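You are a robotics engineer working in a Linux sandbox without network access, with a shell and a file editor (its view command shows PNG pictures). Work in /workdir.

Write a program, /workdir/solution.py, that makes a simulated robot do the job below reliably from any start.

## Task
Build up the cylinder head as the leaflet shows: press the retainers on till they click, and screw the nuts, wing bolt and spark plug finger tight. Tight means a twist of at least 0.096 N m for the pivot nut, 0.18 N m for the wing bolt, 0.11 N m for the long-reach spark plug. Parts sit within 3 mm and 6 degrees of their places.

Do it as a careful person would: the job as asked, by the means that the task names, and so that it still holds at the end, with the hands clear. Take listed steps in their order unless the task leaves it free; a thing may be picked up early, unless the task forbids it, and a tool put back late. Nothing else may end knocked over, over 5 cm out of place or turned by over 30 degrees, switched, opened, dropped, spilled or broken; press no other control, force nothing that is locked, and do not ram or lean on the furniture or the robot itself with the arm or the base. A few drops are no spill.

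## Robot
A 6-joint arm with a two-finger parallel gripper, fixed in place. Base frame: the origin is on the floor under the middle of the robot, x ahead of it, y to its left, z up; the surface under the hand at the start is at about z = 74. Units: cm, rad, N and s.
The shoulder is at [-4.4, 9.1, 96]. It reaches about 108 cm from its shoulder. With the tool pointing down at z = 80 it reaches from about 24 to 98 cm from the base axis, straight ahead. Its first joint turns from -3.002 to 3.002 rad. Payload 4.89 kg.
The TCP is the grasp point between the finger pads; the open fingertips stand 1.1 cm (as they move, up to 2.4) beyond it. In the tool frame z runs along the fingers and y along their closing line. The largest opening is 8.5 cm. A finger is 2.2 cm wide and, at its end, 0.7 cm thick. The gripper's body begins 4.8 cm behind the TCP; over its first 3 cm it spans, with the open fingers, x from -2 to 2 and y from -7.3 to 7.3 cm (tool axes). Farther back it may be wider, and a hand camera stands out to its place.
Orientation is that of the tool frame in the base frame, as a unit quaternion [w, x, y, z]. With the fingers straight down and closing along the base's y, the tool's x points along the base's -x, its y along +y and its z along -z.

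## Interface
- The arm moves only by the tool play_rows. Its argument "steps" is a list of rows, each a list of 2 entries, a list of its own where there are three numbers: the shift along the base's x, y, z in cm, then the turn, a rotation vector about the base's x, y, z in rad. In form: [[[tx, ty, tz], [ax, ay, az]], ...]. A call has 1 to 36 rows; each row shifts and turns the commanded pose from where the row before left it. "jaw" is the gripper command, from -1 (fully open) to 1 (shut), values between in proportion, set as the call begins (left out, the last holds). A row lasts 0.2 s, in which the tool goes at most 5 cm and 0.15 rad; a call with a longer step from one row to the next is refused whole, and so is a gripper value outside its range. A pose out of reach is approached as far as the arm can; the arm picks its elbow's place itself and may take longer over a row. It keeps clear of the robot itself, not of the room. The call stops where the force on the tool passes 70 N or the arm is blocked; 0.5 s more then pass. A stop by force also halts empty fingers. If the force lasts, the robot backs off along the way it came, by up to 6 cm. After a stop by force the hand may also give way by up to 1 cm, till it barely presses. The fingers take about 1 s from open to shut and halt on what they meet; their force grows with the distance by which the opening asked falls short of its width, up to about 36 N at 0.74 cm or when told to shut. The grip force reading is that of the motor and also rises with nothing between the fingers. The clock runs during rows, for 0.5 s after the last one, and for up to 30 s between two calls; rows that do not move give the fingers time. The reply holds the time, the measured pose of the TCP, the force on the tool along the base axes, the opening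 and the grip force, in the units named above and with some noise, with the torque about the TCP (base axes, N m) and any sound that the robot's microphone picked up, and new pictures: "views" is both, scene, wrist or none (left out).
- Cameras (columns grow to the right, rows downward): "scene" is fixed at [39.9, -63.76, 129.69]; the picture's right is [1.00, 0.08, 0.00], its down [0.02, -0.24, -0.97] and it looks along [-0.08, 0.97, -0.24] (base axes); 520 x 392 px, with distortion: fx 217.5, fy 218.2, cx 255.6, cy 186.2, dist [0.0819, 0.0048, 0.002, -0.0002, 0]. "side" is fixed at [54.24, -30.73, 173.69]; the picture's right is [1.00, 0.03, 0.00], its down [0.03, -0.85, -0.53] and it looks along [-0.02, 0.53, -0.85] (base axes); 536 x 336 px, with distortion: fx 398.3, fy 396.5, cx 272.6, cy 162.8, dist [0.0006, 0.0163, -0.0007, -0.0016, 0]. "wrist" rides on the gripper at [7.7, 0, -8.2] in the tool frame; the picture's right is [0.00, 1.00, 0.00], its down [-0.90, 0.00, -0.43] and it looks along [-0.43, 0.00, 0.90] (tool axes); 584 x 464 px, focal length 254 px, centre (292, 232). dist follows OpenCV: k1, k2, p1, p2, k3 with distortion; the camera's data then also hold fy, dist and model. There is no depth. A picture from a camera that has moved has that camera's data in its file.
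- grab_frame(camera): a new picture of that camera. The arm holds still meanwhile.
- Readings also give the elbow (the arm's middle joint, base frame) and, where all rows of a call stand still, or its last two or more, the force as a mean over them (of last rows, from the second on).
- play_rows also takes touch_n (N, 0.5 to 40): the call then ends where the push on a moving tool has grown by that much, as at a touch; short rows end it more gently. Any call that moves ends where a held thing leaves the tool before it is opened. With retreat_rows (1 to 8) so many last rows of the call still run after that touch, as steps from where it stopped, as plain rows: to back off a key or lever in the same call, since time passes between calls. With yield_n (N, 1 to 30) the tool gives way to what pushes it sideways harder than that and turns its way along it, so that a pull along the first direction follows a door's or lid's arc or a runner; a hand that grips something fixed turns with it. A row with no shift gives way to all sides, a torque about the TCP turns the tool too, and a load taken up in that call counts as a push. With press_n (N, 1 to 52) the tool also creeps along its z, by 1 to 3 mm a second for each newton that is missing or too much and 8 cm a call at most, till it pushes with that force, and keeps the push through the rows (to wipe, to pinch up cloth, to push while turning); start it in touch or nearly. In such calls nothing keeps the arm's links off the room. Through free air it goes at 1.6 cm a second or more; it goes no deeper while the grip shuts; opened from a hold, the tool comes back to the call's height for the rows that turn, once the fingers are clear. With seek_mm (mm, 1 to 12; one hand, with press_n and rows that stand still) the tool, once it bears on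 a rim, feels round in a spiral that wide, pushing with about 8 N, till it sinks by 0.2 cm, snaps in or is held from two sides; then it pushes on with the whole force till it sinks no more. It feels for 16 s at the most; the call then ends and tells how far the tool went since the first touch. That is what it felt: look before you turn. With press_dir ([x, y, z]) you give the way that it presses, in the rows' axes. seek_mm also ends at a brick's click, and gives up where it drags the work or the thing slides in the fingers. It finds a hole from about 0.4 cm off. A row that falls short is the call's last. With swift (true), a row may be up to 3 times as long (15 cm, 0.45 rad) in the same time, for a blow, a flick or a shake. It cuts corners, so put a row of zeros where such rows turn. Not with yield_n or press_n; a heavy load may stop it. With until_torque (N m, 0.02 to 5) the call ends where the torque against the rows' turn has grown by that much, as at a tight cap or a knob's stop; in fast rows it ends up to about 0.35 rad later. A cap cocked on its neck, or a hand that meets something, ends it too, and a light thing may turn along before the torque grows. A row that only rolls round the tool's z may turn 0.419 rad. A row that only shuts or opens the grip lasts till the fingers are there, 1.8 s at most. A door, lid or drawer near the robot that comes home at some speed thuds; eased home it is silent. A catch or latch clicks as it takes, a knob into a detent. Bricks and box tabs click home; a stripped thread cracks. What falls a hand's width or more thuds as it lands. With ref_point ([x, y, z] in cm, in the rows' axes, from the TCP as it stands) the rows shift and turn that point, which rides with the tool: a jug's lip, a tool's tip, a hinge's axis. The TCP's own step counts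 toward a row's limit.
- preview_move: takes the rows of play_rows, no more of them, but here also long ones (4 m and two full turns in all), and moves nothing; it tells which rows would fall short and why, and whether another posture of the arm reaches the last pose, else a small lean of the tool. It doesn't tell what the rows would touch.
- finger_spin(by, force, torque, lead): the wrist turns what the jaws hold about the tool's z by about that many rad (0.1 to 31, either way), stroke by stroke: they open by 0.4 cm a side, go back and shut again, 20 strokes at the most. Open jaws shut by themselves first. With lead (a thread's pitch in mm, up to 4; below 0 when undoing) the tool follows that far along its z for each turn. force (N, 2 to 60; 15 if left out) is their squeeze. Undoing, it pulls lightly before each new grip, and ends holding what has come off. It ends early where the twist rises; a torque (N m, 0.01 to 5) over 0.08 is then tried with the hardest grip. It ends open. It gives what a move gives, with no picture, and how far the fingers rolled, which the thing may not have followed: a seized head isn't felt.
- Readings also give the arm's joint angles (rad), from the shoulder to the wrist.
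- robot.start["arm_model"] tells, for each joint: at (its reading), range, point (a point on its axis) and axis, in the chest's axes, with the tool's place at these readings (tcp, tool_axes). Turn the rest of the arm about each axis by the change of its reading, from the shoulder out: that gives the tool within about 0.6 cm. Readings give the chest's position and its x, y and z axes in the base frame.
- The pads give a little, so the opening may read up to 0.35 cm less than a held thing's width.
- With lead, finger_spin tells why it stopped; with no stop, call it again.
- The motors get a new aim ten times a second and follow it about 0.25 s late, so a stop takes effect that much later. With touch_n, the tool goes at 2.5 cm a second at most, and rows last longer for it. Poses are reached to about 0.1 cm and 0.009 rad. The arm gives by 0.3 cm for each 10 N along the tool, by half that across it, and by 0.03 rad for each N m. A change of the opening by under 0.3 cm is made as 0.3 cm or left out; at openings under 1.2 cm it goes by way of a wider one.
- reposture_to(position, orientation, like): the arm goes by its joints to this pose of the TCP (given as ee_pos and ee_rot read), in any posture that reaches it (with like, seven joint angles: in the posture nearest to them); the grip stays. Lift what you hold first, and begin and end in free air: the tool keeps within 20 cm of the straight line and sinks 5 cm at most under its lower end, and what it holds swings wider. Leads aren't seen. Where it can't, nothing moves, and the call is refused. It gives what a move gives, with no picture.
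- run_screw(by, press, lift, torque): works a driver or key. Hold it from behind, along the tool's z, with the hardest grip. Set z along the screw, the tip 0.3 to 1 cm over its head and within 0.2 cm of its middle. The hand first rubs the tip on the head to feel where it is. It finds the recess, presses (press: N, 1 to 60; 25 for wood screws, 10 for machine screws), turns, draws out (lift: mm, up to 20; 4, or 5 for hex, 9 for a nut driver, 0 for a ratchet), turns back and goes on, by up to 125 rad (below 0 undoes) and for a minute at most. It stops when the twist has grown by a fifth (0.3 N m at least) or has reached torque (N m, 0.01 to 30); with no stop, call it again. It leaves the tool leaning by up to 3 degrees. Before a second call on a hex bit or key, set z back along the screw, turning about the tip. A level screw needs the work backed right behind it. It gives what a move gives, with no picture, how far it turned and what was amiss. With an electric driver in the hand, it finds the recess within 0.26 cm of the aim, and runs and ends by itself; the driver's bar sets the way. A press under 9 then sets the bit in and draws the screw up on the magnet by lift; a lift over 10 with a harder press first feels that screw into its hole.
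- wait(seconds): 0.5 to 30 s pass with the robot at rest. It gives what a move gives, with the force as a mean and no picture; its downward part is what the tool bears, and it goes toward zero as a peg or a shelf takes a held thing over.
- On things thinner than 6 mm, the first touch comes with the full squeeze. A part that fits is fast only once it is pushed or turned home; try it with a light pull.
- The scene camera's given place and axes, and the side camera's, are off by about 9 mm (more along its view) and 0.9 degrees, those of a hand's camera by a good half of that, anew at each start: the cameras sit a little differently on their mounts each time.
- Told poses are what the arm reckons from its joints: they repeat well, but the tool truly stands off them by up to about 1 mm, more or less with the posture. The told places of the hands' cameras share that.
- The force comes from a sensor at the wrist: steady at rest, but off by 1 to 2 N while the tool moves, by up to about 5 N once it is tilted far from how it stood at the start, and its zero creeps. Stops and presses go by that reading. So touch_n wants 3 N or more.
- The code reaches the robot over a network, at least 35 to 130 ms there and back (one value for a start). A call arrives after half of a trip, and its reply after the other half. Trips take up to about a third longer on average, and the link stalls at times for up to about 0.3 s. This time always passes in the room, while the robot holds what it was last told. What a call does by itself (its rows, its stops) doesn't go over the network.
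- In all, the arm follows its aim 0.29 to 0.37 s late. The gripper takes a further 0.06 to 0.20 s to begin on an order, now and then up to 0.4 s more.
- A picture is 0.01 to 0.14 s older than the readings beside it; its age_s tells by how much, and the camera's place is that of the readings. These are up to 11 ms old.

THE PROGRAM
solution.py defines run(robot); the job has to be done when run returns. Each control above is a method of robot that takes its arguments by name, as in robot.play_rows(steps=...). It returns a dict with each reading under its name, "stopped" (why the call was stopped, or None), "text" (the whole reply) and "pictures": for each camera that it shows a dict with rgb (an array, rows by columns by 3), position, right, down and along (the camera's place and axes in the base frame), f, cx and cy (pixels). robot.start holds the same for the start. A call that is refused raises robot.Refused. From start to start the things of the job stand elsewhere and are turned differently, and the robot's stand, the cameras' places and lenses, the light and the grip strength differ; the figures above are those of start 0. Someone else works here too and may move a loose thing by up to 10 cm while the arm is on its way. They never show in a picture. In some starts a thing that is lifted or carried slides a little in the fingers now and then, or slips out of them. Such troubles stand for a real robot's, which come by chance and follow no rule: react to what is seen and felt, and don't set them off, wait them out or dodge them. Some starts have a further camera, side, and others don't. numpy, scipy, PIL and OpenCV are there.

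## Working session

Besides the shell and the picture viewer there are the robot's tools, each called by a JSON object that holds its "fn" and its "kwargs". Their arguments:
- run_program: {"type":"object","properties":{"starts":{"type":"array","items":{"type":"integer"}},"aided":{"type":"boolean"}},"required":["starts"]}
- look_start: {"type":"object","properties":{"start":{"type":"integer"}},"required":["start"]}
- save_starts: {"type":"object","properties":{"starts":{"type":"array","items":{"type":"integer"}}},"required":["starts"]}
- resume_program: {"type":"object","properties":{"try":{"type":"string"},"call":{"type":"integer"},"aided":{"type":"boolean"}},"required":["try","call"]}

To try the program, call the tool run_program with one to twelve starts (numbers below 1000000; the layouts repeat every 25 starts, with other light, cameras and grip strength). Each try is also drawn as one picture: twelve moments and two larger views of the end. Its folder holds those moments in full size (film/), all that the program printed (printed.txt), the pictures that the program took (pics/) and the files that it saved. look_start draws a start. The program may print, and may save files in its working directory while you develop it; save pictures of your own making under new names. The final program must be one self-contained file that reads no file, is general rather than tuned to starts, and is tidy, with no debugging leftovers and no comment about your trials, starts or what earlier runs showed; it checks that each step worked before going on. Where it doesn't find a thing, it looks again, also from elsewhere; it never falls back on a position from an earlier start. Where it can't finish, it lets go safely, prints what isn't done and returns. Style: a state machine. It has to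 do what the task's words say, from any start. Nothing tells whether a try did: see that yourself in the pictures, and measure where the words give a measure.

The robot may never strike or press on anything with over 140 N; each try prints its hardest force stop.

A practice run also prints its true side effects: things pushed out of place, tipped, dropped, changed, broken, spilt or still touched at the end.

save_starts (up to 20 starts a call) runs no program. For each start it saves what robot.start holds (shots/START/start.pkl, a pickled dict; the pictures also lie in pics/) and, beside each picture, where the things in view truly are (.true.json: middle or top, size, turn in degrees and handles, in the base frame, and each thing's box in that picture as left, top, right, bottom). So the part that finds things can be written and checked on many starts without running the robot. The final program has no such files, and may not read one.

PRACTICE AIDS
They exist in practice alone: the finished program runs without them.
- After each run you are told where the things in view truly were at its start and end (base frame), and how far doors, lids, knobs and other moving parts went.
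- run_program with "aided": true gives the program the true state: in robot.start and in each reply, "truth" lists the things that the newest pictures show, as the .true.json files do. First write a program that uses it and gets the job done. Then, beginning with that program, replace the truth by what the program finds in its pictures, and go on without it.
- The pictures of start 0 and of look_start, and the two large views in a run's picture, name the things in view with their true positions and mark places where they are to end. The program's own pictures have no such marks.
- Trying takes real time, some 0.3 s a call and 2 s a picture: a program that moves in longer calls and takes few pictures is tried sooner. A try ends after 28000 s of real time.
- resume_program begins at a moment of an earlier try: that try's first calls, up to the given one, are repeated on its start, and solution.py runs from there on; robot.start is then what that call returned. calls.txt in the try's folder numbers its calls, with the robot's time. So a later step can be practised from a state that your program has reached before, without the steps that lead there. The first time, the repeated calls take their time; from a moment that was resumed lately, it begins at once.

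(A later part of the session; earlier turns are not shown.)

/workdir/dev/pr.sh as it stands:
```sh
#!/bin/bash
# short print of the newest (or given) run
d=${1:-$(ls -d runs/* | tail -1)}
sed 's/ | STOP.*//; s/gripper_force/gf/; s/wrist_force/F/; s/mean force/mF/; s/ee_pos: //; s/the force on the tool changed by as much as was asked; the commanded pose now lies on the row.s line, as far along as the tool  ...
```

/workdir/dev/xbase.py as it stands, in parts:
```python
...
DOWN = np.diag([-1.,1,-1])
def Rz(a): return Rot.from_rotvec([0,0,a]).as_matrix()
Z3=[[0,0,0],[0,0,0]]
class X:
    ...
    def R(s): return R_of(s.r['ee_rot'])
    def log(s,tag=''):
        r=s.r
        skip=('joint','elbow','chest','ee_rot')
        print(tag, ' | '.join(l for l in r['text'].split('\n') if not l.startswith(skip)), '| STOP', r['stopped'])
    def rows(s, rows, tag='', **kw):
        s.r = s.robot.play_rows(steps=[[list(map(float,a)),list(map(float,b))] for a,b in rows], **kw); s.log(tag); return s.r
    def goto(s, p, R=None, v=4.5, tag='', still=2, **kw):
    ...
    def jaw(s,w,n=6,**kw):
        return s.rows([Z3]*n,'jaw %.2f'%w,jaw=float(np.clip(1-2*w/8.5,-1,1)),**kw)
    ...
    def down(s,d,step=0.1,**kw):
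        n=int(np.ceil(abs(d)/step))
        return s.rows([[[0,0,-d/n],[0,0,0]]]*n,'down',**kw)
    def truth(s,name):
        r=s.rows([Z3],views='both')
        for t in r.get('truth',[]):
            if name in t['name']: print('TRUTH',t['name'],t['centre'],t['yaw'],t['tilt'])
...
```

{"fn": "resume_program", "kwargs": {"try": "017_start15", "call": 87, "aided": true}}

```text
start 15: the program ran to its end; ended at 430 s after 15 calls; force stops 0; side effects: none; picture: runs/019_start15/film.png
truly, at the start (base frame, cm): green valve spring middle [73.6, -3.2, 75.2], turned 50.0 degrees; push rod middle [69.0, -32.0, 79.2], turned -90.0 degrees; rocker arm middle [50.9, -16.8, 74.7], turned -139.0 degrees; green valve spring middle [42.4, -7.0, 75.2], turned -125.0 degrees; push rod middle [69.0, -36.5, 79.2], turned -90.0 degrees; rocker arm middle [55.1, -43.5, 74.7], turned -43.0 degrees; cork cover gasket middle [54.0, 11.0, 75.5], turned -90.0 degrees; red rocker cover middle [70.4, 9.5, 78.0], turned -146.0 degrees; spring retainer middle [73.4, -11.3, 74.5], turned 62.0 degrees; pivot nut middle [62.9, -50.6, 74.6], turned -153.0 degrees; spring retainer middle [77.0, -48.4, 74.5], turned -159.0 degrees; pivot nut middle [63.3, -25.6, 74.6], turned -125.0 degrees; wing bolt middle [49.4, -52.4, 74.7], turned 52.0 degrees; long-reach spark plug middle [41.7, -42.1, 75.0], turned 52.0 degrees; cylinder head leaflet middle [90.9, -12.0, 87.3], turned -90.0 degrees
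truly, at the end (base frame, cm): green valve spring middle [73.6, -3.2, 75.2], turned 50.0 degrees; push rod middle [69.0, -32.0, 79.2], turned -90.0 degrees; rocker arm middle [50.9, -16.8, 74.7], turned -139.0 degrees; green valve spring middle [42.4, -7.0, 75.2], turned -125.0 degrees; push rod middle [69.0, -36.5, 79.2], turned -90.0 degrees; rocker arm middle [55.1, -43.5, 74.7], turned -43.0 degrees; cork cover gasket middle [61.0, -9.9, 84.1], turned -90.0 degrees; red rocker cover middle [61.1, -10.1, 88.3], turned -90.0 degrees; spring retainer middle [73.4, -11.3, 74.5], turned 62.0 degrees; pivot nut middle [62.9, -50.6, 74.6], turned -153.0 degrees; spring retainer middle [77.0, -48.4, 74.5], turned -159.0 degrees; pivot nut middle [63.3, -25.6, 74.6], turned -125.0 degrees; wing bolt middle [61.0, -10.0, 89.6], turned 102.0 degrees; long-reach spark plug middle [41.7, -42.1, 75.0], turned 52.0 degrees; cylinder head leaflet middle [90.9, -12.0, 87.3], turned -90.0 degrees
 | width: 5.26 | gripper_force: 0.1 | fingers rolled: 18.675 | strokes: 7 | STOP None
 t: 297.3 | ee_pos: [61.02, -9.97, 95.06] | wrist_force: [0.5, 0.4, 0.5] | mean force: [0.43, 0.32, 0.54] | torque: [-0.04, 0.08, 0.01] | width: 5.26 | gripper_force: 0.1 | STOP None
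TRUTH wing bolt [61.0, -10.0, 89.9] 94.0 0
spin t: 360.7 | ee_pos: [61.01, -9.94, 94.99] | wrist_force: [0.5, 0.0, 0.3] | mean force: [0.48, -0.07, 0.27] | torque: [0.0, 0.07, 0.01] | width: 5.26 | gripper_force: 0.1 | fingers rolled: 15.708 | strokes: 6 | STOP None
 t: 361.6 | ee_pos: [61.01, -9.94, 94.99] | wrist_force: [0.3, 0.0, 0.1] | mean force: [0.45, -0.08, 0.27] | torque: [0.01, 0.05, 0.01] | width: 5.26 | gripper_force: 0.0 | STOP None
TRUTH wing bolt [61.0, -10.0, 89.7] -86.0 0
spin t: 401.2 | ee_pos: [61.02, -9.98, 94.82] | wrist_force: [0.4, 0.1, 0.6] | mean force: [0.51, -0.02, 0.59] | torque: [-0.05, 0.04, 0.01] | width: 1.76 | gripper_force: 27.1 | fingers rolled: 3.543 | strokes: 3 | stopped: the grip shut on nothing | STOP the grip shut on nothing
 t: 402.1 | ee_pos: [61.02, -9.98, 94.82] | wrist_force: [0.6, -0.1, 0.5] | mean force: [0.53, -0.06, 0.63] | torque: [-0.01, 0.08, 0.0] | width: 1.76 | gripper_force: 27.0 | STOP None
TRUTH wing bolt [61.0, -10.0, 89.6] 110.0 0
spin t: 423.7 | ee_pos: [61.02, -9.95, 95.82] | wrist_force: [0.4, 0.0, -0.2] | mean force: [0.15, -0.01, -0.03] | torque: [0.01, 0.07, 0.0] | width: 2.63 | gripper_force: 0.0 | fingers rolled: 1.396 | strokes: 2 | stopped: the twist at the wrist rose to the torque asked for | STOP the twist at the wrist rose to the torque asked for
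 t: 424.6 | ee_pos: [61.02, -9.95, 95.82] | wrist_force: [0.1, 0.0, -0.3] | mean force: [0.16, 0.01, -0.1] | torque: [0.01, 0.04, 0.0] | width: 2.63 | gripper_force: 0.1 | STOP None
TRUTH wing bolt [61.0, -10.0, 89.6] 102.0 0
jaw 5.50 t: 426.9 | ee_pos: [61.02, -9.95, 95.82] | wrist_force: [0.2, 0.0, -0.3] | mean force: [0.15, 0.02, -0.14] | torque: [0.01, 0.04, 0.01] | width: 5.51 | gripper_force: 0.1 | STOP None
 t: 429.6 | ee_pos: [60.97, -9.93, 103.78] | wrist_force: [0.7, -0.2, -0.4] | mean force: [0.48, -0.12, -0.07] | torque: [0.05, 0.1, 0.0] | width: 5.51 | gripper_force: 0.1 | STOP None
 t: 430.4 | ee_pos: [60.97, -9.93, 103.77] | wrist_force: [0.5, -0.2, -0.4] | mean force: [0.57, -0.15, -0.25] | torque: [0.05, 0.08, 0.0] | width: 5.51 | gripper_force: 0.1 | STOP None
TRUTH cork cover gasket [61.0, -9.9, 84.1] -90.0 0
TRUTH red rocker cover [61.1, -10.1, 88.3] -90.0 0
```

```bash
cd /workdir && bash dev/pr.sh | cut -c1-260 | grep -v '^ t'
```

```text
jaw 4.60 t: 224.9 | [60.99, -10.1, 96.29] | F: [0.7, -0.1, 0.1] | mF: [0.35, -0.09, 0.02] | T: [0.0, 0.11, 0.0] | w: 4.64 | gf: 0.1
TRUTH wing bolt [61.0, -10.0, 90.2] 84.0 0
jaw 0.00 t: 229.7 | [61.07, -9.97, 95.26] | F: [0.7, 2.3, 1.3] | mF: [0.72, 1.61, 0.99] | T: [0.1, 0.04, 0.0] | w: 3.56 | gf: 27.3
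spin t: 296.4 | [61.02, -9.97, 95.06] | F: [0.4, 0.3, 0.7] | mF: [0.42, 0.3, 0.54] | T: [-0.03, 0.07, 0.0] | w: 5.26 | gf: 0.1 | fingers rolled: 18.675 | strokes: 7
TRUTH wing bolt [61.0, -10.0, 89.9] 94.0 0
spin t: 360.7 | [61.01, -9.94, 94.99] | F: [0.5, 0.0, 0.3] | mF: [0.48, -0.07, 0.27] | T: [0.0, 0.07, 0.01] | w: 5.26 | gf: 0.1 | fingers rolled: 15.708 | strokes: 6
TRUTH wing bolt [61.0, -10.0, 89.7] -86.0 0
spin t: 401.2 | [61.02, -9.98, 94.82] | F: [0.4, 0.1, 0.6] | mF: [0.51, -0.02, 0.59] | T: [-0.05, 0.04, 0.01] | w: 1.76 | gf: 27.1 | fingers rolled: 3.543 | strokes: 3 | stopped: the grip shut on nothing
TRUTH wing bolt [61.0, -10.0, 89.6] 110.0 0
spin t: 423.7 | [61.02, -9.95, 95.82] | F: [0.4, 0.0, -0.2] | mF: [0.15, -0.01, -0.03] | T: [0.01, 0.07, 0.0] | w: 2.63 | gf: 0.0 | fingers rolled: 1.396 | strokes: 2 | stopped: the twist at the wrist rose to the torque asked for
TRUTH wing bolt [61.0, -10.0, 89.6] 102.0 0
jaw 5.50 t: 426.9 | [61.02, -9.95, 95.82] | F: [0.2, 0.0, -0.3] | mF: [0.15, 0.02, -0.14] | T: [0.01, 0.04, 0.01] | w: 5.51 | gf: 0.1
TRUTH cork cover gasket [61.0, -9.9, 84.1] -90.0 0
TRUTH red rocker cover [61.1, -10.1, 88.3] -90.0 0
```

```bash
cd /workdir && tail -16 runs/019_start15/calls.txt | tr '\n' ';'; cat > dev/x11.py <<'EOF'
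def yaw(x): return np.arctan2(x.R[1,1],x.R[0,1])
def run(robot):
    x=X(robot)
    print(x.r['joint angles'])
    x.jaw(0)
    for k in range(16):
        d=0.2 if k<0 else 0.2
        x.r=robot.play_rows(steps=[[[0,0,-0.0008],[0,0,-d/4]]]*4+[Z3]*3,until_torque=0.3)
        print('%.3f'%yaw(x),x.r['torque'],x.r['width'],x.r['joint angles'][6],x.r['stopped'], x.r['text'].split('\n')[-1][:80])
        if x.r['stopped']: break
    for k in range(10):
        x.r=robot.play_rows(steps=[[[0,0,0],[0,0,-0.02]]]+[Z3]*3)
        print('%.3f'%yaw(x),x.r['torque'],x.r['width'],x.r['stopped'],'heard' in x.r['text'])
    x.truth('bolt')
EOF
cat dev/xbase.py dev/x11.py > solution.py
```

```text
87 222.8 s play_rows;88 224.9 s play_rows;89 225.8 s play_rows;90 227.4 s play_rows;91 229.7 s play_rows;92 296.4 s finger_spin;93 297.3 s play_rows;94 360.7 s finger_spin;95 361.6 s play_rows;96 401.2 s finger_spin;97 402.1 s play_rows;98 423.7 s finger_spin;99 424.6 s play_rows;100 426.9 s play_rows;101 429.6 s play_rows;102 430.4 s play_rows;
```

{"fn": "resume_program", "kwargs": {"try": "019_start15", "call": 95, "aided": true}}

```text
start 15: the program ran to its end; ended at 393 s after 19 calls; force stops 0; side effects: head cover is still touched; head bolt is still touched; picture: runs/020_start15/film.png
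truly, at the start (base frame, cm): green valve spring middle [73.6, -3.2, 75.2], turned 50.0 degrees; push rod middle [69.0, -32.0, 79.2], turned -90.0 degrees; rocker arm middle [50.9, -16.8, 74.7], turned -139.0 degrees; green valve spring middle [42.4, -7.0, 75.2], turned -125.0 degrees; push rod middle [69.0, -36.5, 79.2], turned -90.0 degrees; rocker arm middle [55.1, -43.5, 74.7], turned -43.0 degrees; cork cover gasket middle [54.0, 11.0, 75.5], turned -90.0 degrees; red rocker cover middle [70.4, 9.5, 78.0], turned -146.0 degrees; spring retainer middle [73.4, -11.3, 74.5], turned 62.0 degrees; pivot nut middle [62.9, -50.6, 74.6], turned -153.0 degrees; spring retainer middle [77.0, -48.4, 74.5], turned -159.0 degrees; pivot nut middle [63.3, -25.6, 74.6], turned -125.0 degrees; wing bolt middle [49.4, -52.4, 74.7], turned 52.0 degrees; long-reach spark plug middle [41.7, -42.1, 75.0], turned 52.0 degrees; cylinder head leaflet middle [90.9, -12.0, 87.3], turned -90.0 degrees
truly, at the end (base frame, cm): green valve spring middle [73.6, -3.2, 75.2], turned 50.0 degrees; push rod middle [69.0, -32.0, 79.2], turned -90.0 degrees; rocker arm middle [50.9, -16.8, 74.7], turned -139.0 degrees; green valve spring middle [42.4, -7.0, 75.2], turned -125.0 degrees; push rod middle [69.0, -36.5, 79.2], turned -90.0 degrees; rocker arm middle [55.1, -43.5, 74.7], turned -43.0 degrees; cork cover gasket middle [61.0, -9.9, 84.1], turned -90.0 degrees; red rocker cover middle [61.0, -9.9, 88.3], turned -90.0 degrees; spring retainer middle [73.4, -11.3, 74.5], turned 62.0 degrees; pivot nut middle [62.9, -50.6, 74.6], turned -153.0 degrees; spring retainer middle [77.0, -48.4, 74.5], turned -159.0 degrees; pivot nut middle [63.3, -25.6, 74.6], turned -125.0 degrees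; wing bolt middle [61.0, -10.0, 89.7], turned -109.0 degrees; long-reach spark plug middle [41.7, -42.1, 75.0], turned 52.0 degrees; cylinder head leaflet middle [90.9, -12.0, 87.3], turned -90.0 degrees
[-0.419, 0.23, 0.0, 1.82, 2.044, 1.576, 2.677]
jaw 0.00 t: 363.9 | ee_pos: [61.02, -9.95, 95.0] | wrist_force: [0.6, 0.0, 0.6] | mean force: [0.48, -0.03, 0.64] | torque: [0.01, 0.07, 0.02] | width: 3.6 | gripper_force: 27.2 | STOP None
-1.725 [0.05, 0.03, 0.03] 3.6 2.876 None chest axes: [[1.0, 0.0, 0.0001], [0.0, 1.0, 0.0], [-0.0001, 0.0, 1.0]]
-1.913 [-0.06, 0.14, 0.03] 3.6 3.061 None chest axes: [[1.0, 0.0, 0.0], [0.0, 1.0, -0.0001], [0.0, 0.0001, 1.0]]
-1.913 [-0.03, 0.12, 0.04] 3.6 3.061 None chest axes: [[1.0, 0.0, 0.0], [0.0, 1.0, -0.0001], [0.0, 0.0001, 1.0]]
-1.929 [0.12, -0.05, 0.02] 3.6 3.065 None chest axes: [[1.0, 0.0, -0.0003], [0.0, 1.0, -0.0004], [0.0003, 0.0004, 1.0]]
-1.944 [0.32, -0.1, 0.03] 3.56 3.061 None chest axes: [[1.0, 0.0, -0.0004], [0.0, 1.0, -0.0008], [0.0004, 0.0008, 1.0]]
-1.956 [0.37, -0.19, 0.01] 3.53 3.065 None chest axes: [[1.0, 0.0, -0.0006], [0.0, 1.0, -0.0012], [0.0006, 0.0012, 1.0]]
-1.970 [0.03, 0.04, -0.02] 3.56 3.074 stopped in row 5: the held thing left the tool; the commanded pose is now the measured one stopped in row 5: the held thing left the tool; the commanded pose is now the me
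-1.970 [-0.05, 0.13, -0.04] 3.56 None False
-1.966 [-0.08, 0.2, 0.01] 3.56 None False
-1.966 [-0.06, 0.2, 0.04] 3.56 None False
-1.968 [-0.11, 0.09, 0.14] 3.56 None False
-1.968 [-0.05, 0.13, 0.14] 3.56 None False
-1.976 [0.0, 0.13, 0.17] 3.56 None False
-1.976 [0.02, 0.12, 0.17] 3.56 None False
-1.984 [0.1, 0.09, 0.15] 3.56 None False
-1.984 [0.09, 0.1, 0.17] 3.56 None False
-1.991 [0.15, 0.05, 0.09] 3.56 None False
 t: 392.8 | ee_pos: [60.81, -10.1, 94.99] | wrist_force: [21.3, 39.2, 6.3] | mean force: [21.18, 39.37, 6.26] | torque: [0.16, 0.03, 0.11] | width: 3.56 | gripper_force: 26.4 | STOP None
TRUTH wing bolt [61.0, -10.0, 89.7] -109.0 0
```

```bash
cd /workdir && cat > dev/x11.py <<'EOF'
def yaw(x): return np.arctan2(x.R[1,1],x.R[0,1])
def run(robot):
    x=X(robot)
    x.rows([[[0,0,0],[0,0,np.pi/8]]]*8+[Z3]*2)
    print(x.r['joint angles'])
    x.jaw(0)
    for k in range(14):
        d=0.2
        x.r=robot.play_rows(steps=[[[0,0,-0.0008],[0,0,-d/4]]]*4+[Z3]*3,until_torque=0.3)
        print('%.3f'%yaw(x),x.r['torque'],x.r['width'],x.r['joint angles'][6],x.r['stopped'])
        if x.r['stopped'] or abs(x.r['torque'][2])>0.1: break
    for k in range(12):
        x.r=robot.play_rows(steps=[[[0,0,0],[0,0,-0.03]]]+[Z3]*3)
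        print('%.3f'%yaw(x),x.r['torque'],x.r['width'],x.r['stopped'],'heard' in x.r['text'])
    x.truth('bolt')
EOF
cat dev/xbase.py dev/x11.py > solution.py
```

```text
(no output)
```

{"fn": "resume_program", "kwargs": {"try": "019_start15", "call": 95, "aided": true}}

```text
start 15: the program ran to its end; ended at 415 s after 29 calls; force stops 0; side effects: head bolt is still touched; picture: runs/021_start15/film.png
truly, at the start (base frame, cm): green valve spring middle [73.6, -3.2, 75.2], turned 50.0 degrees; push rod middle [69.0, -32.0, 79.2], turned -90.0 degrees; rocker arm middle [50.9, -16.8, 74.7], turned -139.0 degrees; green valve spring middle [42.4, -7.0, 75.2], turned -125.0 degrees; push rod middle [69.0, -36.5, 79.2], turned -90.0 degrees; rocker arm middle [55.1, -43.5, 74.7], turned -43.0 degrees; cork cover gasket middle [54.0, 11.0, 75.5], turned -90.0 degrees; red rocker cover middle [70.4, 9.5, 78.0], turned -146.0 degrees; spring retainer middle [73.4, -11.3, 74.5], turned 62.0 degrees; pivot nut middle [62.9, -50.6, 74.6], turned -153.0 degrees; spring retainer middle [77.0, -48.4, 74.5], turned -159.0 degrees; pivot nut middle [63.3, -25.6, 74.6], turned -125.0 degrees; wing bolt middle [49.4, -52.4, 74.7], turned 52.0 degrees; long-reach spark plug middle [41.7, -42.1, 75.0], turned 52.0 degrees; cylinder head leaflet middle [90.9, -12.0, 87.3], turned -90.0 degrees
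truly, at the end (base frame, cm): green valve spring middle [73.6, -3.2, 75.2], turned 50.0 degrees; push rod middle [69.0, -32.0, 79.2], turned -90.0 degrees; rocker arm middle [50.9, -16.8, 74.7], turned -139.0 degrees; green valve spring middle [42.4, -7.0, 75.2], turned -125.0 degrees; push rod middle [69.0, -36.5, 79.2], turned -90.0 degrees; rocker arm middle [55.1, -43.5, 74.7], turned -43.0 degrees; cork cover gasket middle [61.0, -9.9, 84.1], turned -90.0 degrees; red rocker cover middle [61.1, -10.1, 88.3], turned -90.0 degrees; spring retainer middle [73.4, -11.3, 74.5], turned 62.0 degrees; pivot nut middle [62.9, -50.6, 74.6], turned -153.0 degrees; spring retainer middle [77.0, -48.4, 74.5], turned -159.0 degrees; pivot nut middle [63.3, -25.6, 74.6], turned -125.0 degrees; wing bolt middle [61.0, -10.0, 89.6], turned 102.0 degrees; long-reach spark plug middle [41.7, -42.1, 75.0], turned 52.0 degrees; cylinder head leaflet middle [90.9, -12.0, 87.3], turned -90.0 degrees
 t: 364.3 | ee_pos: [61.02, -9.97, 94.94] | wrist_force: [0.5, -0.2, -0.1] | mean force: [0.31, -0.35, 0.18] | torque: [0.03, 0.09, 0.0] | width: 5.26 | gripper_force: 0.1 | STOP None
[-0.424, 0.223, 0.0, 1.834, 2.066, 1.566, -0.469]
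jaw 0.00 t: 366.6 | ee_pos: [61.02, -9.96, 94.95] | wrist_force: [0.4, 0.5, 0.6] | mean force: [0.4, 0.14, 0.48] | torque: [0.03, 0.06, 0.0] | width: 3.6 | gripper_force: 27.3 | STOP None
1.415 [0.05, 0.08, 0.01] 3.6 -0.269 None
1.217 [0.04, 0.03, 0.02] 3.6 -0.068 None
1.016 [0.04, 0.03, 0.01] 3.6 0.133 None
0.819 [0.1, 0.1, 0.03] 3.6 0.332 None
0.617 [0.04, 0.08, 0.0] 3.6 0.534 None
0.416 [-0.02, 0.02, 0.0] 3.6 0.737 None
0.218 [0.03, 0.1, 0.02] 3.6 0.934 None
0.020 [0.04, 0.14, 0.0] 3.6 1.133 None
-0.181 [-0.02, 0.03, 0.01] 3.6 1.335 None
-0.380 [0.05, 0.11, 0.0] 3.6 1.534 None
-0.581 [-0.01, 0.1, 0.01] 3.6 1.735 None
-0.780 [0.02, 0.05, 0.01] 3.6 1.934 None
-0.978 [0.03, 0.08, 0.02] 3.6 2.131 None
-1.176 [-0.19, -0.02, 0.02] 3.6 2.33 None
-1.209 [-0.17, 0.04, 0.04] 3.6 None False
-1.235 [-0.21, 0.01, 0.07] 3.6 None False
-1.267 [-0.12, 0.02, 0.06] 3.6 None False
-1.298 [-0.09, 0.09, 0.12] 3.6 None False
-1.324 [0.24, 0.09, 0.04] 3.6 None False
-1.354 [0.03, 0.13, 0.18] 3.6 None False
-1.385 [0.28, 0.11, 0.08] 3.6 None False
-1.419 [-0.19, 0.07, 0.13] 3.6 None False
-1.443 [-0.1, 0.06, 0.16] 3.6 None False
-1.475 [-0.08, 0.11, 0.17] 3.6 None False
-1.507 [0.04, 0.08, 0.15] 3.6 None False
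-1.533 [-0.02, 0.08, 0.15] 3.6 None False
 t: 415.4 | ee_pos: [60.99, -9.94, 94.94] | wrist_force: [0.5, -0.1, -0.1] | mean force: [0.34, 0.12, 0.06] | torque: [0.17, 0.09, -0.01] | width: 3.6 | gripper_force: 26.6 | STOP None
TRUTH wing bolt [61.0, -10.0, 89.6] 102.0 0
```

```bash
cd /workdir && cat > dev/x11.py <<'EOF'
def yaw(x): return np.arctan2(x.R[1,1],x.R[0,1])
def run(robot):
    x=X(robot)
    x.rows([[[0,0,0.8/12],[0,0,np.pi/8]]]*12+[Z3]*2)
    print(x.r['joint angles'])
    x.jaw(0)
    x.r=robot.play_rows(steps=[[[0,0,-0.002],[0,0,-0.1]]]*36,until_torque=0.06)
    print('%.3f'%yaw(x),x.r['torque'],x.r['width'],x.r['joint angles'][6],x.r['stopped'])
    for k in range(22):
        x.r=robot.play_rows(steps=[[[0,0,0],[0,0,-0.03]]]+[Z3]*3)
        print('%.3f'%yaw(x),x.r['torque'],x.r['width'],x.r['stopped'],'heard' in x.r['text'],x.r['wrist_force'])
        if abs(x.r['torque'][2])>0.5: break
    x.truth('bolt')
EOF
cat dev/xbase.py dev/x11.py > solution.py
```

```text
(no output)
```

{"fn": "resume_program", "kwargs": {"try": "019_start15", "call": 95, "aided": true}}

```text
start 15: the program ran to its end; ended at 413 s after 26 calls; force stops 0; side effects: head bolt is still touched; picture: runs/022_start15/film.png
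truly, at the start (base frame, cm): green valve spring middle [73.6, -3.2, 75.2], turned 50.0 degrees; push rod middle [69.0, -32.0, 79.2], turned -90.0 degrees; rocker arm middle [50.9, -16.8, 74.7], turned -139.0 degrees; green valve spring middle [42.4, -7.0, 75.2], turned -125.0 degrees; push rod middle [69.0, -36.5, 79.2], turned -90.0 degrees; rocker arm middle [55.1, -43.5, 74.7], turned -43.0 degrees; cork cover gasket middle [54.0, 11.0, 75.5], turned -90.0 degrees; red rocker cover middle [70.4, 9.5, 78.0], turned -146.0 degrees; spring retainer middle [73.4, -11.3, 74.5], turned 62.0 degrees; pivot nut middle [62.9, -50.6, 74.6], turned -153.0 degrees; spring retainer middle [77.0, -48.4, 74.5], turned -159.0 degrees; pivot nut middle [63.3, -25.6, 74.6], turned -125.0 degrees; wing bolt middle [49.4, -52.4, 74.7], turned 52.0 degrees; long-reach spark plug middle [41.7, -42.1, 75.0], turned 52.0 degrees; cylinder head leaflet middle [90.9, -12.0, 87.3], turned -90.0 degrees
truly, at the end (base frame, cm): green valve spring middle [73.6, -3.2, 75.2], turned 50.0 degrees; push rod middle [69.0, -32.0, 79.2], turned -90.0 degrees; rocker arm middle [50.9, -16.8, 74.7], turned -139.0 degrees; green valve spring middle [42.4, -7.0, 75.2], turned -125.0 degrees; push rod middle [69.0, -36.5, 79.2], turned -90.0 degrees; rocker arm middle [55.1, -43.5, 74.7], turned -43.0 degrees; cork cover gasket middle [61.0, -9.9, 84.1], turned -90.0 degrees; red rocker cover middle [61.1, -10.1, 88.3], turned -90.0 degrees; spring retainer middle [73.4, -11.3, 74.5], turned 62.0 degrees; pivot nut middle [62.9, -50.6, 74.6], turned -153.0 degrees; spring retainer middle [77.0, -48.4, 74.5], turned -159.0 degrees; pivot nut middle [63.3, -25.6, 74.6], turned -125.0 degrees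; wing bolt middle [61.0, -10.0, 89.6], turned 82.0 degrees; long-reach spark plug middle [41.7, -42.1, 75.0], turned 52.0 degrees; cylinder head leaflet middle [90.9, -12.0, 87.3], turned -90.0 degrees
 t: 365.1 | ee_pos: [61.01, -9.96, 95.78] | wrist_force: [0.4, -0.3, 0.0] | mean force: [0.33, -0.42, -0.14] | torque: [0.06, 0.06, 0.0] | width: 5.26 | gripper_force: 0.1 | STOP None
[-0.426, 0.22, 0.0, 1.812, 2.025, 1.56, -2.042]
jaw 0.00 t: 367.8 | ee_pos: [61.02, -9.97, 95.84] | wrist_force: [-0.6, -0.1, 1.8] | mean force: [-0.28, -0.19, 1.07] | torque: [0.03, 0.1, -0.02] | width: 1.08 | gripper_force: 27.2 | STOP None
0.465 [0.13, 0.07, -0.06] 0.4 0.688 stopped in row 29: the torque grew by the amount asked; the commanded pose is now the measured one
0.442 [0.22, 0.14, 0.05] 0.4 None False [1.1, -0.6, 0.1]
0.409 [-0.01, 0.0, 0.04] 0.4 None False [1.2, -1.1, -1.4]
0.383 [0.17, 0.08, 0.07] 0.4 None False [1.5, -1.2, -1.2]
0.348 [0.15, 0.12, 0.11] 0.4 None False [1.5, -0.7, -1.6]
0.323 [0.16, 0.17, 0.16] 0.4 None False [0.1, 0.2, 0.9]
0.291 [0.12, 0.06, 0.15] 0.4 None False [0.8, -0.4, -0.9]
0.261 [0.22, 0.13, 0.17] 0.4 None False [0.8, -0.5, 0.0]
0.235 [0.14, 0.08, 0.19] 0.43 None False [1.3, -0.8, -1.3]
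0.204 [0.1, 0.05, 0.19] 0.43 None False [1.1, -0.9, -0.9]
0.171 [-0.07, 0.04, 0.22] 0.43 None False [0.9, -1.2, -0.4]
0.143 [0.17, 0.12, 0.22] 0.43 None False [1.4, -1.4, -0.4]
0.116 [0.15, 0.11, 0.26] 0.43 None False [0.0, 0.2, 1.3]
0.086 [-0.08, 0.08, 0.28] 0.43 None False [0.3, -0.5, 0.0]
0.057 [0.01, 0.11, 0.32] 0.43 None False [0.2, -0.1, 0.8]
0.028 [0.09, 0.11, 0.34] 0.43 None False [1.5, -1.5, -0.4]
-0.000 [-0.08, 0.12, 0.36] 0.43 None False [0.1, 0.1, 0.8]
-0.031 [0.15, 0.12, 0.41] 0.47 None False [0.2, 0.3, 0.8]
-0.058 [0.04, 0.11, 0.44] 0.47 None False [0.5, -0.3, 0.0]
-0.089 [0.02, 0.12, 0.44] 0.47 None False [0.6, -0.4, 0.3]
-0.120 [-0.01, 0.07, 0.45] 0.47 None False [0.2, -0.1, 0.0]
-0.150 [0.02, 0.05, 0.48] 0.5 None False [0.1, -0.1, -0.2]
-0.180 [-0.01, 0.06, 0.48] 0.5 None False [0.1, 0.2, 0.0]
 t: 412.9 | ee_pos: [61.02, -9.95, 96.05] | wrist_force: [0.2, 0.2, -0.1] | mean force: [0.27, 0.09, -0.07] | torque: [-0.01, 0.08, 0.44] | width: 0.47 | gripper_force: 24.1 | STOP None
TRUTH wing bolt [61.0, -10.0, 89.6] 82.0 0
```

```bash
cd /workdir && tail -1 runs/022_start15/calls.txt; cat > dev/x12.py <<'EOF'
def lean(az,lam):
    e=np.array([np.cos(az),np.sin(az),0]); up=np.array([0,0,1.])
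    z=-np.cos(lam)*up+np.sin(lam)*e; xx=np.cos(lam)*e+np.sin(lam)*up
    return np.array([xx,np.cross(z,xx),z]).T
def T_(x,name):
    r=x.rows([Z3],views='both')
    return [t for t in r['truth'] if name in t['name']][0]
def run(robot):
    x=X(robot)
    H=np.array([61.05,-9.97,74])
    x.jaw(4.5)
    x.goto(x.p+[0,0,8],v=1.5)
    x.truth('bolt')
    x.goto([50,-40,104],DOWN)
    t=T_(x,'plug'); az=np.radians(t['yaw']+90); lam=np.radians(45)
    e=np.array([np.cos(az),np.sin(az),0])
    C=np.array(t['centre']); C[2]=75.05
    ax=e
    tip=C+4.05*ax
    R=lean(az,lam)
    corner=C-2.0*e; corner[2]=74.15
    P=corner+1.1*R[:,0]-2.44*R[:,2]
    x.goto([P[0],P[1],96],R,jaw=1-2*3/8.5,views='wrist')
    x.goto(P+[0,0,4],R,views='wrist')
    x.goto(P,R,v=0.5,touch_n=4)
    x.jaw(0,views='both')
    tip_t=x.R.T@(tip-x.p); ax_t=x.R.T@ax
    x.goto(P+[0,0,3],R,v=1)
    x.goto(P+[0,0,16],R,views='both')
    x.truth('plug')
    R2=lean(np.pi,-(np.pi/2-lam))
    hole=H+[8,-36.6,3]
    x.goto(hole+[0,0,10]-R2@tip_t,R2,views='both')
    x.truth('plug')
    x.goto(hole+[0,0,0.6]-R2@tip_t,R2,v=1.5,touch_n=4,views='wrist')
    x.truth('plug')
    x.down(3.8,0.12,touch_n=4,views='wrist')
    x.truth('plug')
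    x.jaw(3)
    x.truth('plug')
    x.goto(x.p-6*x.R[:,2],v=1,views='wrist')
    x.goto([66,-46,98],DOWN)
    t=T_(x,'plug'); print('TRUTH',t)
    R=Rz(np.pi/2)@DOWN
    P=np.array([69.05,-46.57,t['centre'][2]+1.5+2.44])
    x.goto(P+[0,0,5],R,views='wrist')
    x.goto(P,R,v=0.5,touch_n=4,views='wrist')
    x.jaw(0,views='wrist')
    x.truth('plug')
    x.goto(P+[0,0,3],R,v=0.5)
    x.goto([P[0],P[1],98],R,views='wrist')
    x.goto([H[0],H[1]-8.95,98],R,views='wrist')
    x.truth('plug')
    x.goto([H[0],H[1]-8.95,74+9+4.05+1.5+2.44],R,v=1,views='wrist',touch_n=4)
    x.down(2.5,0.08,touch_n=4,views='wrist')
    x.truth('plug')
EOF
cat dev/xbase.py dev/x12.py > solution.py
```

```text
121 412.9 s play_rows
```

{"fn": "resume_program", "kwargs": {"try": "022_start15", "call": 121, "aided": true}}

```text
start 15: the program ran to its end; ended at 491 s after 34 calls; force stops 0; side effects: head plug is still touched; picture: runs/023_start15/film.png
truly, at the start (base frame, cm): green valve spring middle [73.6, -3.2, 75.2], turned 50.0 degrees; push rod middle [69.0, -32.0, 79.2], turned -90.0 degrees; rocker arm middle [50.9, -16.8, 74.7], turned -139.0 degrees; green valve spring middle [42.4, -7.0, 75.2], turned -125.0 degrees; push rod middle [69.0, -36.5, 79.2], turned -90.0 degrees; rocker arm middle [55.1, -43.5, 74.7], turned -43.0 degrees; cork cover gasket middle [54.0, 11.0, 75.5], turned -90.0 degrees; red rocker cover middle [70.4, 9.5, 78.0], turned -146.0 degrees; spring retainer middle [73.4, -11.3, 74.5], turned 62.0 degrees; pivot nut middle [62.9, -50.6, 74.6], turned -153.0 degrees; spring retainer middle [77.0, -48.4, 74.5], turned -159.0 degrees; pivot nut middle [63.3, -25.6, 74.6], turned -125.0 degrees; wing bolt middle [49.4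, -52.4, 74.7], turned 52.0 degrees; long-reach spark plug middle [41.7, -42.1, 75.0], turned 52.0 degrees; cylinder head leaflet middle [90.9, -12.0, 87.3], turned -90.0 degrees
truly, at the end (base frame, cm): green valve spring middle [73.6, -3.2, 75.2], turned 50.0 degrees; push rod middle [69.0, -32.0, 79.2], turned -90.0 degrees; rocker arm middle [50.9, -16.8, 74.7], turned -139.0 degrees; green valve spring middle [42.4, -7.0, 75.2], turned -125.0 degrees; push rod middle [69.0, -36.5, 79.2], turned -90.0 degrees; rocker arm middle [55.1, -43.5, 74.7], turned -43.0 degrees; cork cover gasket middle [61.0, -9.9, 84.1], turned -90.0 degrees; red rocker cover middle [61.1, -10.1, 88.3], turned -90.0 degrees; spring retainer middle [73.4, -11.3, 74.5], turned 62.0 degrees; pivot nut middle [62.9, -50.6, 74.6], turned -153.0 degrees; spring retainer middle [77.0, -48.4, 74.5], turned -159.0 degrees; pivot nut middle [63.3, -25.6, 74.6], turned -125.0 degrees; wing bolt middle [61.0, -10.0, 89.6], turned 81.0 degrees; long-reach spark plug middle [61.0, -19.0, 85.2], turned 91.0 degrees; cylinder head leaflet middle [90.9, -12.0, 87.3], turned -90.0 degrees
top_z': [75.1, 83.2]}
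 t: 465.9 | ee_pos: [69.03, -46.52, 88.12] | wrist_force: [0.3, -0.5, 0.6] | mean force: [0.47, -0.37, 0.35] | torque: [0.07, 0.05, 0.01] | width: 2.95 | gripper_force: 0.1 | STOP None
 t: 469.2 | ee_pos: [69.01, -46.52, 83.03] | wrist_force: [0.3, -0.2, 0.6] | mean force: [0.17, -0.15, 0.49] | torque: [0.02, 0.07, 0.0] | width: 2.95 | gripper_force: 0.1 | STOP None
jaw 0.00 t: 471.7 | ee_pos: [69.01, -46.52, 83.03] | wrist_force: [-0.2, -0.2, 0.7] | mean force: [-0.03, -0.26, 0.66] | torque: [0.03, 0.01, 0.0] | width: 1.19 | gripper_force: 27.1 | STOP None
 t: 472.7 | ee_pos: [69.01, -46.52, 83.03] | wrist_force: [-0.1, -0.4, 0.7] | mean force: [-0.08, -0.31, 0.65] | torque: [0.05, 0.01, 0.0] | width: 1.19 | gripper_force: 26.7 | STOP None
TRUTH long-reach spark plug [69.0, -46.7, 79.2] 90.0 0
 t: 475.2 | ee_pos: [69.09, -46.56, 86.05] | wrist_force: [0.6, 0.3, -0.6] | mean force: [0.45, 0.11, -0.6] | torque: [-0.03, 0.1, 0.0] | width: 1.19 | gripper_force: 26.6 | STOP None
 t: 477.1 | ee_pos: [69.09, -46.55, 97.97] | wrist_force: [0.3, 0.0, -0.7] | mean force: [0.08, 0.18, -0.3] | torque: [0.02, 0.06, 0.0] | width: 1.19 | gripper_force: 26.4 | STOP None
 t: 479.6 | ee_pos: [61.01, -18.92, 97.92] | wrist_force: [0.7, -0.2, -0.3] | mean force: [0.18, 0.22, -0.5] | torque: [0.03, 0.1, 0.01] | width: 1.19 | gripper_force: 26.4 | STOP None
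 t: 480.4 | ee_pos: [61.01, -18.91, 97.92] | wrist_force: [0.8, -0.3, -0.4] | mean force: [0.51, -0.37, -0.35] | torque: [0.05, 0.13, 0.0] | width: 1.19 | gripper_force: 26.8 | STOP None
TRUTH long-reach spark plug [61.0, -19.1, 94.0] 90.0 1
 t: 484.4 | ee_pos: [61.03, -18.92, 91.02] | wrist_force: [0.6, -0.1, 0.0] | mean force: [0.51, 0.01, -0.06] | torque: [0.02, 0.1, 0.01] | width: 1.19 | gripper_force: 26.7 | STOP None
down t: 490.3 | ee_pos: [61.04, -18.84, 89.08] | wrist_force: [0.3, 0.4, 0.2] | torque: [0.03, 0.09, 0.01] | width: 1.15 | gripper_force: 26.7 | stopped in row 27: the force on the tool changed by as much as was asked; the commanded pose now lies on the row's line, as far along as the tool got | STOP stopped in row 27: the force on the tool changed by as much as was asked; the commanded pose now lies on the row's line, as far along as the tool got
 t: 491.2 | ee_pos: [61.05, -18.84, 89.08] | wrist_force: [-2.1, 1.6, 0.8] | mean force: [-1.25, 1.28, 0.65] | torque: [0.06, 0.13, 0.0] | width: 1.15 | gripper_force: 26.7 | STOP None
TRUTH long-reach spark plug [61.0, -19.0, 85.2] 91.0 0
```

```bash
cd /workdir && bash dev/pr.sh | cut -c1-200 | grep -v '^ t' ; tail -1 runs/023_start15/calls.txt
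```

```text
jaw 4.50 t: 415.4 | [61.02, -9.94, 96.05] | F: [0.3, 0.0, 0.1] | mF: [0.34, 0.02, -0.09] | T: [0.01, 0.06, 0.0] | w: 4.46 | gf: 0.0
TRUTH wing bolt [61.0, -10.0, 89.6] 81.0 0
jaw 0.00 t: 432.8 | [44.03, -43.93, 76.69] | F: [1.1, 0.7, -0.4] | mF: [1.03, 0.85, -0.53] | T: [-0.03, 0.19, 0.16] | w: 1.19 | gf: 26.8
TRUTH long-reach spark plug [41.6, -42.0, 91.1] 52.0 90
TRUTH long-reach spark plug [69.1, -46.6, 91.1] 90.0 0
TRUTH long-reach spark plug [69.1, -46.6, 81.6] 90.0 1
down t: 452.7 | [67.33, -46.67, 82.11] | F: [2.3, -1.6, 1.5] | T: [0.12, 0.43, 0.14] | w: 1.19 | gf: 26.4 | stopped in row 24: TOUCH
TRUTH long-reach spark plug [69.0, -46.7, 79.2] 90.0 0
jaw 3.00 t: 455.9 | [67.34, -46.67, 82.12] | F: [2.0, -0.9, 1.6] | mF: [1.9, -1.05, 1.39] | T: [0.07, 0.38, 0.11] | w: 2.95 | gf: 0.1
TRUTH long-reach spark plug [69.0, -46.7, 79.1] 90.0 0
TRUTH {'name': 'long-reach spark plug', 'centre': [69.0, -46.7, 79.1], 'size': [2.4, 2.1, 8.1], 'yaw': 90.0, 'tilt': 0, 'foot_top_z': [75.1, 83.2]}
jaw 0.00 t: 471.7 | [69.01, -46.52, 83.03] | F: [-0.2, -0.2, 0.7] | mF: [-0.03, -0.26, 0.66] | T: [0.03, 0.01, 0.0] | w: 1.19 | gf: 27.1
TRUTH long-reach spark plug [69.0, -46.7, 79.2] 90.0 0
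TRUTH long-reach spark plug [61.0, -19.1, 94.0] 90.0 1
down t: 490.3 | [61.04, -18.84, 89.08] | F: [0.3, 0.4, 0.2] | T: [0.03, 0.09, 0.01] | w: 1.15 | gf: 26.7 | stopped in row 27: TOUCH
TRUTH long-reach spark plug [61.0, -19.0, 85.2] 91.0 0
155 491.2 s play_rows
```

```bash
cd /workdir && cat > dev/x11.py <<'EOF'
def yaw(x): return np.arctan2(x.R[1,1],x.R[0,1])
def run(robot):
    x=X(robot)
    x.jaw(2.0)
    x.truth('plug')
    x.goto([61.03,-18.96,89.3],v=0.5)
    for k in range(12):
        a=x.r['joint angles'][6]+2.7
        n=int(np.ceil(a/0.4))
        x.r=robot.play_rows(steps=[[[0,0,0],[0,0,a/n]]]*n+[Z3]*2,until_torque=0.1)
        if x.r['stopped']: x.log('BACK'); break
        x.r=robot.play_rows(steps=[Z3],jaw=1)
        w=x.r['width']
        x.r=robot.play_rows(steps=[[[0,0,-0.003],[0,0,-0.2]]]*27,until_torque=0.06)
        print('%.3f'%yaw(x),x.p,x.r['wrist_force'],x.r['torque'],w,x.r['width'],x.r['joint angles'][6],x.r['stopped'])
        if x.r['stopped']: break
        x.r=robot.play_rows(steps=[Z3],jaw=1-2*2/8.5)
        x.r=robot.play_rows(steps=[[[0,0,0.081],[0,0,0]]])
    x.truth('plug')
    for k in range(15):
        x.r=robot.play_rows(steps=[[[0,0,0],[0,0,-0.03]]]+[Z3]*3)
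        print('%.3f'%yaw(x),x.r['torque'],x.r['width'],x.r['stopped'],'heard' in x.r['text'],x.r['wrist_force'])
        if abs(x.r['torque'][2])>0.3: break
    x.truth('plug')
EOF
cat dev/xbase.py dev/x11.py > solution.py
```

```text
(no output)
```

{"fn": "resume_program", "kwargs": {"try": "023_start15", "call": 155, "aided": true}}

```text
start 15: the program ran to its end; ended at 599 s after 43 calls; force stops 0; side effects: head plug is still touched; picture: runs/024_start15/film.png
truly, at the start (base frame, cm): green valve spring middle [73.6, -3.2, 75.2], turned 50.0 degrees; push rod middle [69.0, -32.0, 79.2], turned -90.0 degrees; rocker arm middle [50.9, -16.8, 74.7], turned -139.0 degrees; green valve spring middle [42.4, -7.0, 75.2], turned -125.0 degrees; push rod middle [69.0, -36.5, 79.2], turned -90.0 degrees; rocker arm middle [55.1, -43.5, 74.7], turned -43.0 degrees; cork cover gasket middle [54.0, 11.0, 75.5], turned -90.0 degrees; red rocker cover middle [70.4, 9.5, 78.0], turned -146.0 degrees; spring retainer middle [73.4, -11.3, 74.5], turned 62.0 degrees; pivot nut middle [62.9, -50.6, 74.6], turned -153.0 degrees; spring retainer middle [77.0, -48.4, 74.5], turned -159.0 degrees; pivot nut middle [63.3, -25.6, 74.6], turned -125.0 degrees; wing bolt middle [49.4, -52.4, 74.7], turned 52.0 degrees; long-reach spark plug middle [41.7, -42.1, 75.0], turned 52.0 degrees; cylinder head leaflet middle [90.9, -12.0, 87.3], turned -90.0 degrees
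truly, at the end (base frame, cm): green valve spring middle [73.6, -3.2, 75.2], turned 50.0 degrees; push rod middle [69.0, -32.0, 79.2], turned -90.0 degrees; rocker arm middle [50.9, -16.8, 74.7], turned -139.0 degrees; green valve spring middle [42.4, -7.0, 75.2], turned -125.0 degrees; push rod middle [69.0, -36.5, 79.2], turned -90.0 degrees; rocker arm middle [55.1, -43.5, 74.7], turned -43.0 degrees; cork cover gasket middle [61.0, -9.9, 84.1], turned -90.0 degrees; red rocker cover middle [61.1, -10.1, 88.3], turned -90.0 degrees; spring retainer middle [73.4, -11.3, 74.5], turned 62.0 degrees; pivot nut middle [62.9, -50.6, 74.6], turned -153.0 degrees; spring retainer middle [77.0, -48.4, 74.5], turned -159.0 degrees; pivot nut middle [63.3, -25.6, 74.6], turned -125.0 degrees; wing bolt middle [61.0, -10.0, 89.6], turned 81.0 degrees; long-reach spark plug middle [61.0, -19.0, 84.7], turned 106.0 degrees; cylinder head leaflet middle [90.9, -12.0, 87.3], turned -90.0 degrees
jaw 2.00 t: 493.5 | ee_pos: [61.13, -18.9, 89.07] | wrist_force: [0.6, 0.0, -0.1] | mean force: [0.09, 0.38, 0.31] | torque: [0.01, 0.1, 0.0] | width: 2.05 | gripper_force: 0.0 | STOP None
 t: 494.4 | ee_pos: [61.13, -18.9, 89.07] | wrist_force: [0.6, 0.1, 0.1] | mean force: [0.48, 0.16, 0.26] | torque: [-0.02, 0.09, 0.0] | width: 2.05 | gripper_force: 0.1 | STOP None
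TRUTH long-reach spark plug [61.0, -19.0, 85.2] 91.0 0
 t: 495.7 | ee_pos: [60.96, -18.9, 89.26] | wrist_force: [0.5, 0.0, -0.1] | mean force: [0.46, 0.0, -0.1] | torque: [0.0, 0.09, -0.01] | width: 2.05 | gripper_force: 0.0 | STOP None
-1.695 [ 60.98 -18.93  89.18] [0.2, -0.5, -2.8] [0.04, 0.03, 0.0] 1.12 1.12 2.704 None
-1.689 [ 60.99 -18.96  89.27] [0.7, -0.1, -2.9] [0.0, 0.09, -0.02] 1.12 1.12 2.698 None
-1.693 [ 61.03 -18.96  89.36] [0.8, 0.0, -2.4] [-0.04, 0.11, -0.02] 1.08 1.08 2.7 None
-1.693 [ 61.01 -18.95  89.44] [2.4, 1.9, -2.3] [0.0, 0.02, -0.01] 1.08 1.04 2.702 None
0.512 [ 60.98 -18.96  89.56] [0.0, 0.3, -0.1] [-0.06, 0.04, -0.09] 1.04 1.04 0.494 stopped in row 17: the torque grew by the amount asked; the commanded pose is now the measured one
 t: 575.8 | ee_pos: [60.98, -18.96, 89.56] | wrist_force: [-0.2, 0.5, 0.0] | mean force: [-0.19, 0.33, 0.03] | torque: [-0.08, 0.0, -0.08] | width: 1.04 | gripper_force: 26.1 | STOP None
TRUTH long-reach spark plug [61.0, -19.0, 84.7] 109.0 0
0.494 [-0.01, 0.07, 0.07] 1.04 None False [0.3, -0.1, -0.2]
0.461 [0.0, 0.07, 0.08] 1.04 None False [0.3, -0.1, 0.5]
0.432 [-0.04, 0.09, 0.08] 1.04 None False [0.4, 0.1, 0.6]
0.403 [0.0, 0.06, 0.1] 1.04 None False [0.4, -0.1, 0.3]
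0.373 [0.04, 0.04, 0.11] 1.04 None False [0.2, -0.4, 0.1]
0.341 [-0.04, 0.06, 0.1] 1.04 None False [0.2, 0.2, 0.6]
0.315 [0.04, 0.09, 0.1] 1.04 None False [0.4, -0.3, 0.6]
0.282 [0.01, 0.04, 0.08] 1.04 None False [0.1, 0.0, 0.2]
0.254 [0.01, 0.06, 0.08] 1.04 None False [0.2, -0.1, 0.3]
0.220 [-0.04, 0.04, 0.07] 1.04 None False [0.1, 0.2, 0.3]
0.193 [-0.06, -0.03, 0.07] 1.04 None False [-0.4, 0.3, -0.1]
0.159 [-0.02, 0.07, 0.05] 1.04 None False [0.4, 0.0, 0.0]
0.132 [0.04, 0.06, 0.04] 1.04 None False [0.4, -0.4, 0.1]
0.105 [-0.04, 0.08, 0.08] 1.04 None False [0.3, 0.1, -0.2]
0.074 [-0.05, 0.08, 0.09] 1.04 None False [0.4, 0.3, 0.4]
 t: 599.0 | ee_pos: [60.99, -18.95, 89.59] | wrist_force: [0.3, 0.5, 0.6] | mean force: [0.17, 0.36, 0.39] | torque: [-0.08, 0.07, 0.06] | width: 1.04 | gripper_force: 27.1 | STOP None
TRUTH long-reach spark plug [61.0, -19.0, 84.7] 106.0 0
```

```bash
cd /workdir && bash dev/pr.sh | cut -c1-200 | grep -v '^ t' | head -16
```

```text
jaw 2.00 t: 493.5 | [61.13, -18.9, 89.07] | F: [0.6, 0.0, -0.1] | mF: [0.09, 0.38, 0.31] | T: [0.01, 0.1, 0.0] | w: 2.05 | gf: 0.0
TRUTH long-reach spark plug [61.0, -19.0, 85.2] 91.0 0
-1.695 [ 60.98 -18.93  89.18] [0.2, -0.5, -2.8] [0.04, 0.03, 0.0] 1.12 1.12 2.704 None
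-1.689 [ 60.99 -18.96  89.27] [0.7, -0.1, -2.9] [0.0, 0.09, -0.02] 1.12 1.12 2.698 None
-1.693 [ 61.03 -18.96  89.36] [0.8, 0.0, -2.4] [-0.04, 0.11, -0.02] 1.08 1.08 2.7 None
-1.693 [ 61.01 -18.95  89.44] [2.4, 1.9, -2.3] [0.0, 0.02, -0.01] 1.08 1.04 2.702 None
0.512 [ 60.98 -18.96  89.56] [0.0, 0.3, -0.1] [-0.06, 0.04, -0.09] 1.04 1.04 0.494 stopped in row 17: the T grew by the amount asked; the commanded pose is now the measured one
TRUTH long-reach spark plug [61.0, -19.0, 84.7] 109.0 0
0.494 [-0.01, 0.07, 0.07] 1.04 None False [0.3, -0.1, -0.2]
0.461 [0.0, 0.07, 0.08] 1.04 None False [0.3, -0.1, 0.5]
0.432 [-0.04, 0.09, 0.08] 1.04 None False [0.4, 0.1, 0.6]
0.403 [0.0, 0.06, 0.1] 1.04 None False [0.4, -0.1, 0.3]
0.373 [0.04, 0.04, 0.11] 1.04 None False [0.2, -0.4, 0.1]
0.341 [-0.04, 0.06, 0.1] 1.04 None False [0.2, 0.2, 0.6]
0.315 [0.04, 0.09, 0.1] 1.04 None False [0.4, -0.3, 0.6]
0.282 [0.01, 0.04, 0.08] 1.04 None False [0.1, 0.0, 0.2]
```

```bash
cd /workdir && tail -1 runs/024_start15/calls.txt; cat > dev/x11.py <<'EOF'
def yaw(x): return np.arctan2(x.R[1,1],x.R[0,1])
def run(robot):
    x=X(robot)
    x.jaw(3.2)
    x.goto(x.p+[0,0,8],v=1.5)
    def cam():
        r=x.robot.play_rows(steps=[Z3]*2,views='wrist'); c=r['pictures']['wrist']; x.r=r; return np.array(c['position']),np.array(c['right'])
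    a=cam()
    x.r=robot.play_rows(steps=[[[0.004,0.014,0.006],[0,0,0.0004]]]*36)
    b=cam(); print('round',b[0]-a[0],np.cross(a[1],b[1]))
    x.r=robot.play_rows(steps=[[[0,0,0],[0,0,0.0014]]]*36)
    a=cam(); print('round',np.cross(b[1],a[1]))
    lam=np.radians(12)
    A=np.array([61.02,-18.97,74+10.05])
    def pose(th):
        R=Rz(th)@Rot.from_rotvec([lam,0,0]).as_matrix()@Rz(np.pi/2)@DOWN
        return A-1.9*R[:,2],R
    p,R=pose(np.radians(28))
    x.goto(p+[0,0,6],R)
    x.goto(p,R,v=0.5,touch_n=4,views='wrist')
    x.truth('plug')
    for s in range(2):
        print('open',x.r['torque'])
        x.jaw(0)
        th=28
        for k in range(28):
            ref=A-x.p
            x.r=robot.play_rows(steps=[[[0,0,0],[0,0,-np.radians(2)]]]+[Z3]*2,ref_point=list(map(float,ref))); th-=2
            print(th,x.r['torque'],x.r['width'],x.r['stopped'],'heard' in x.r['text'],x.r['wrist_force'])
            if x.r['torque'][2]>0.33: break
        x.truth('plug')
        x.jaw(3.2)
        x.truth('plug')
        if th>-28: break
        x.goto(p,R)
EOF
cat dev/xbase.py dev/x11.py > solution.py
```

```text
198 599.0 s play_rows
```

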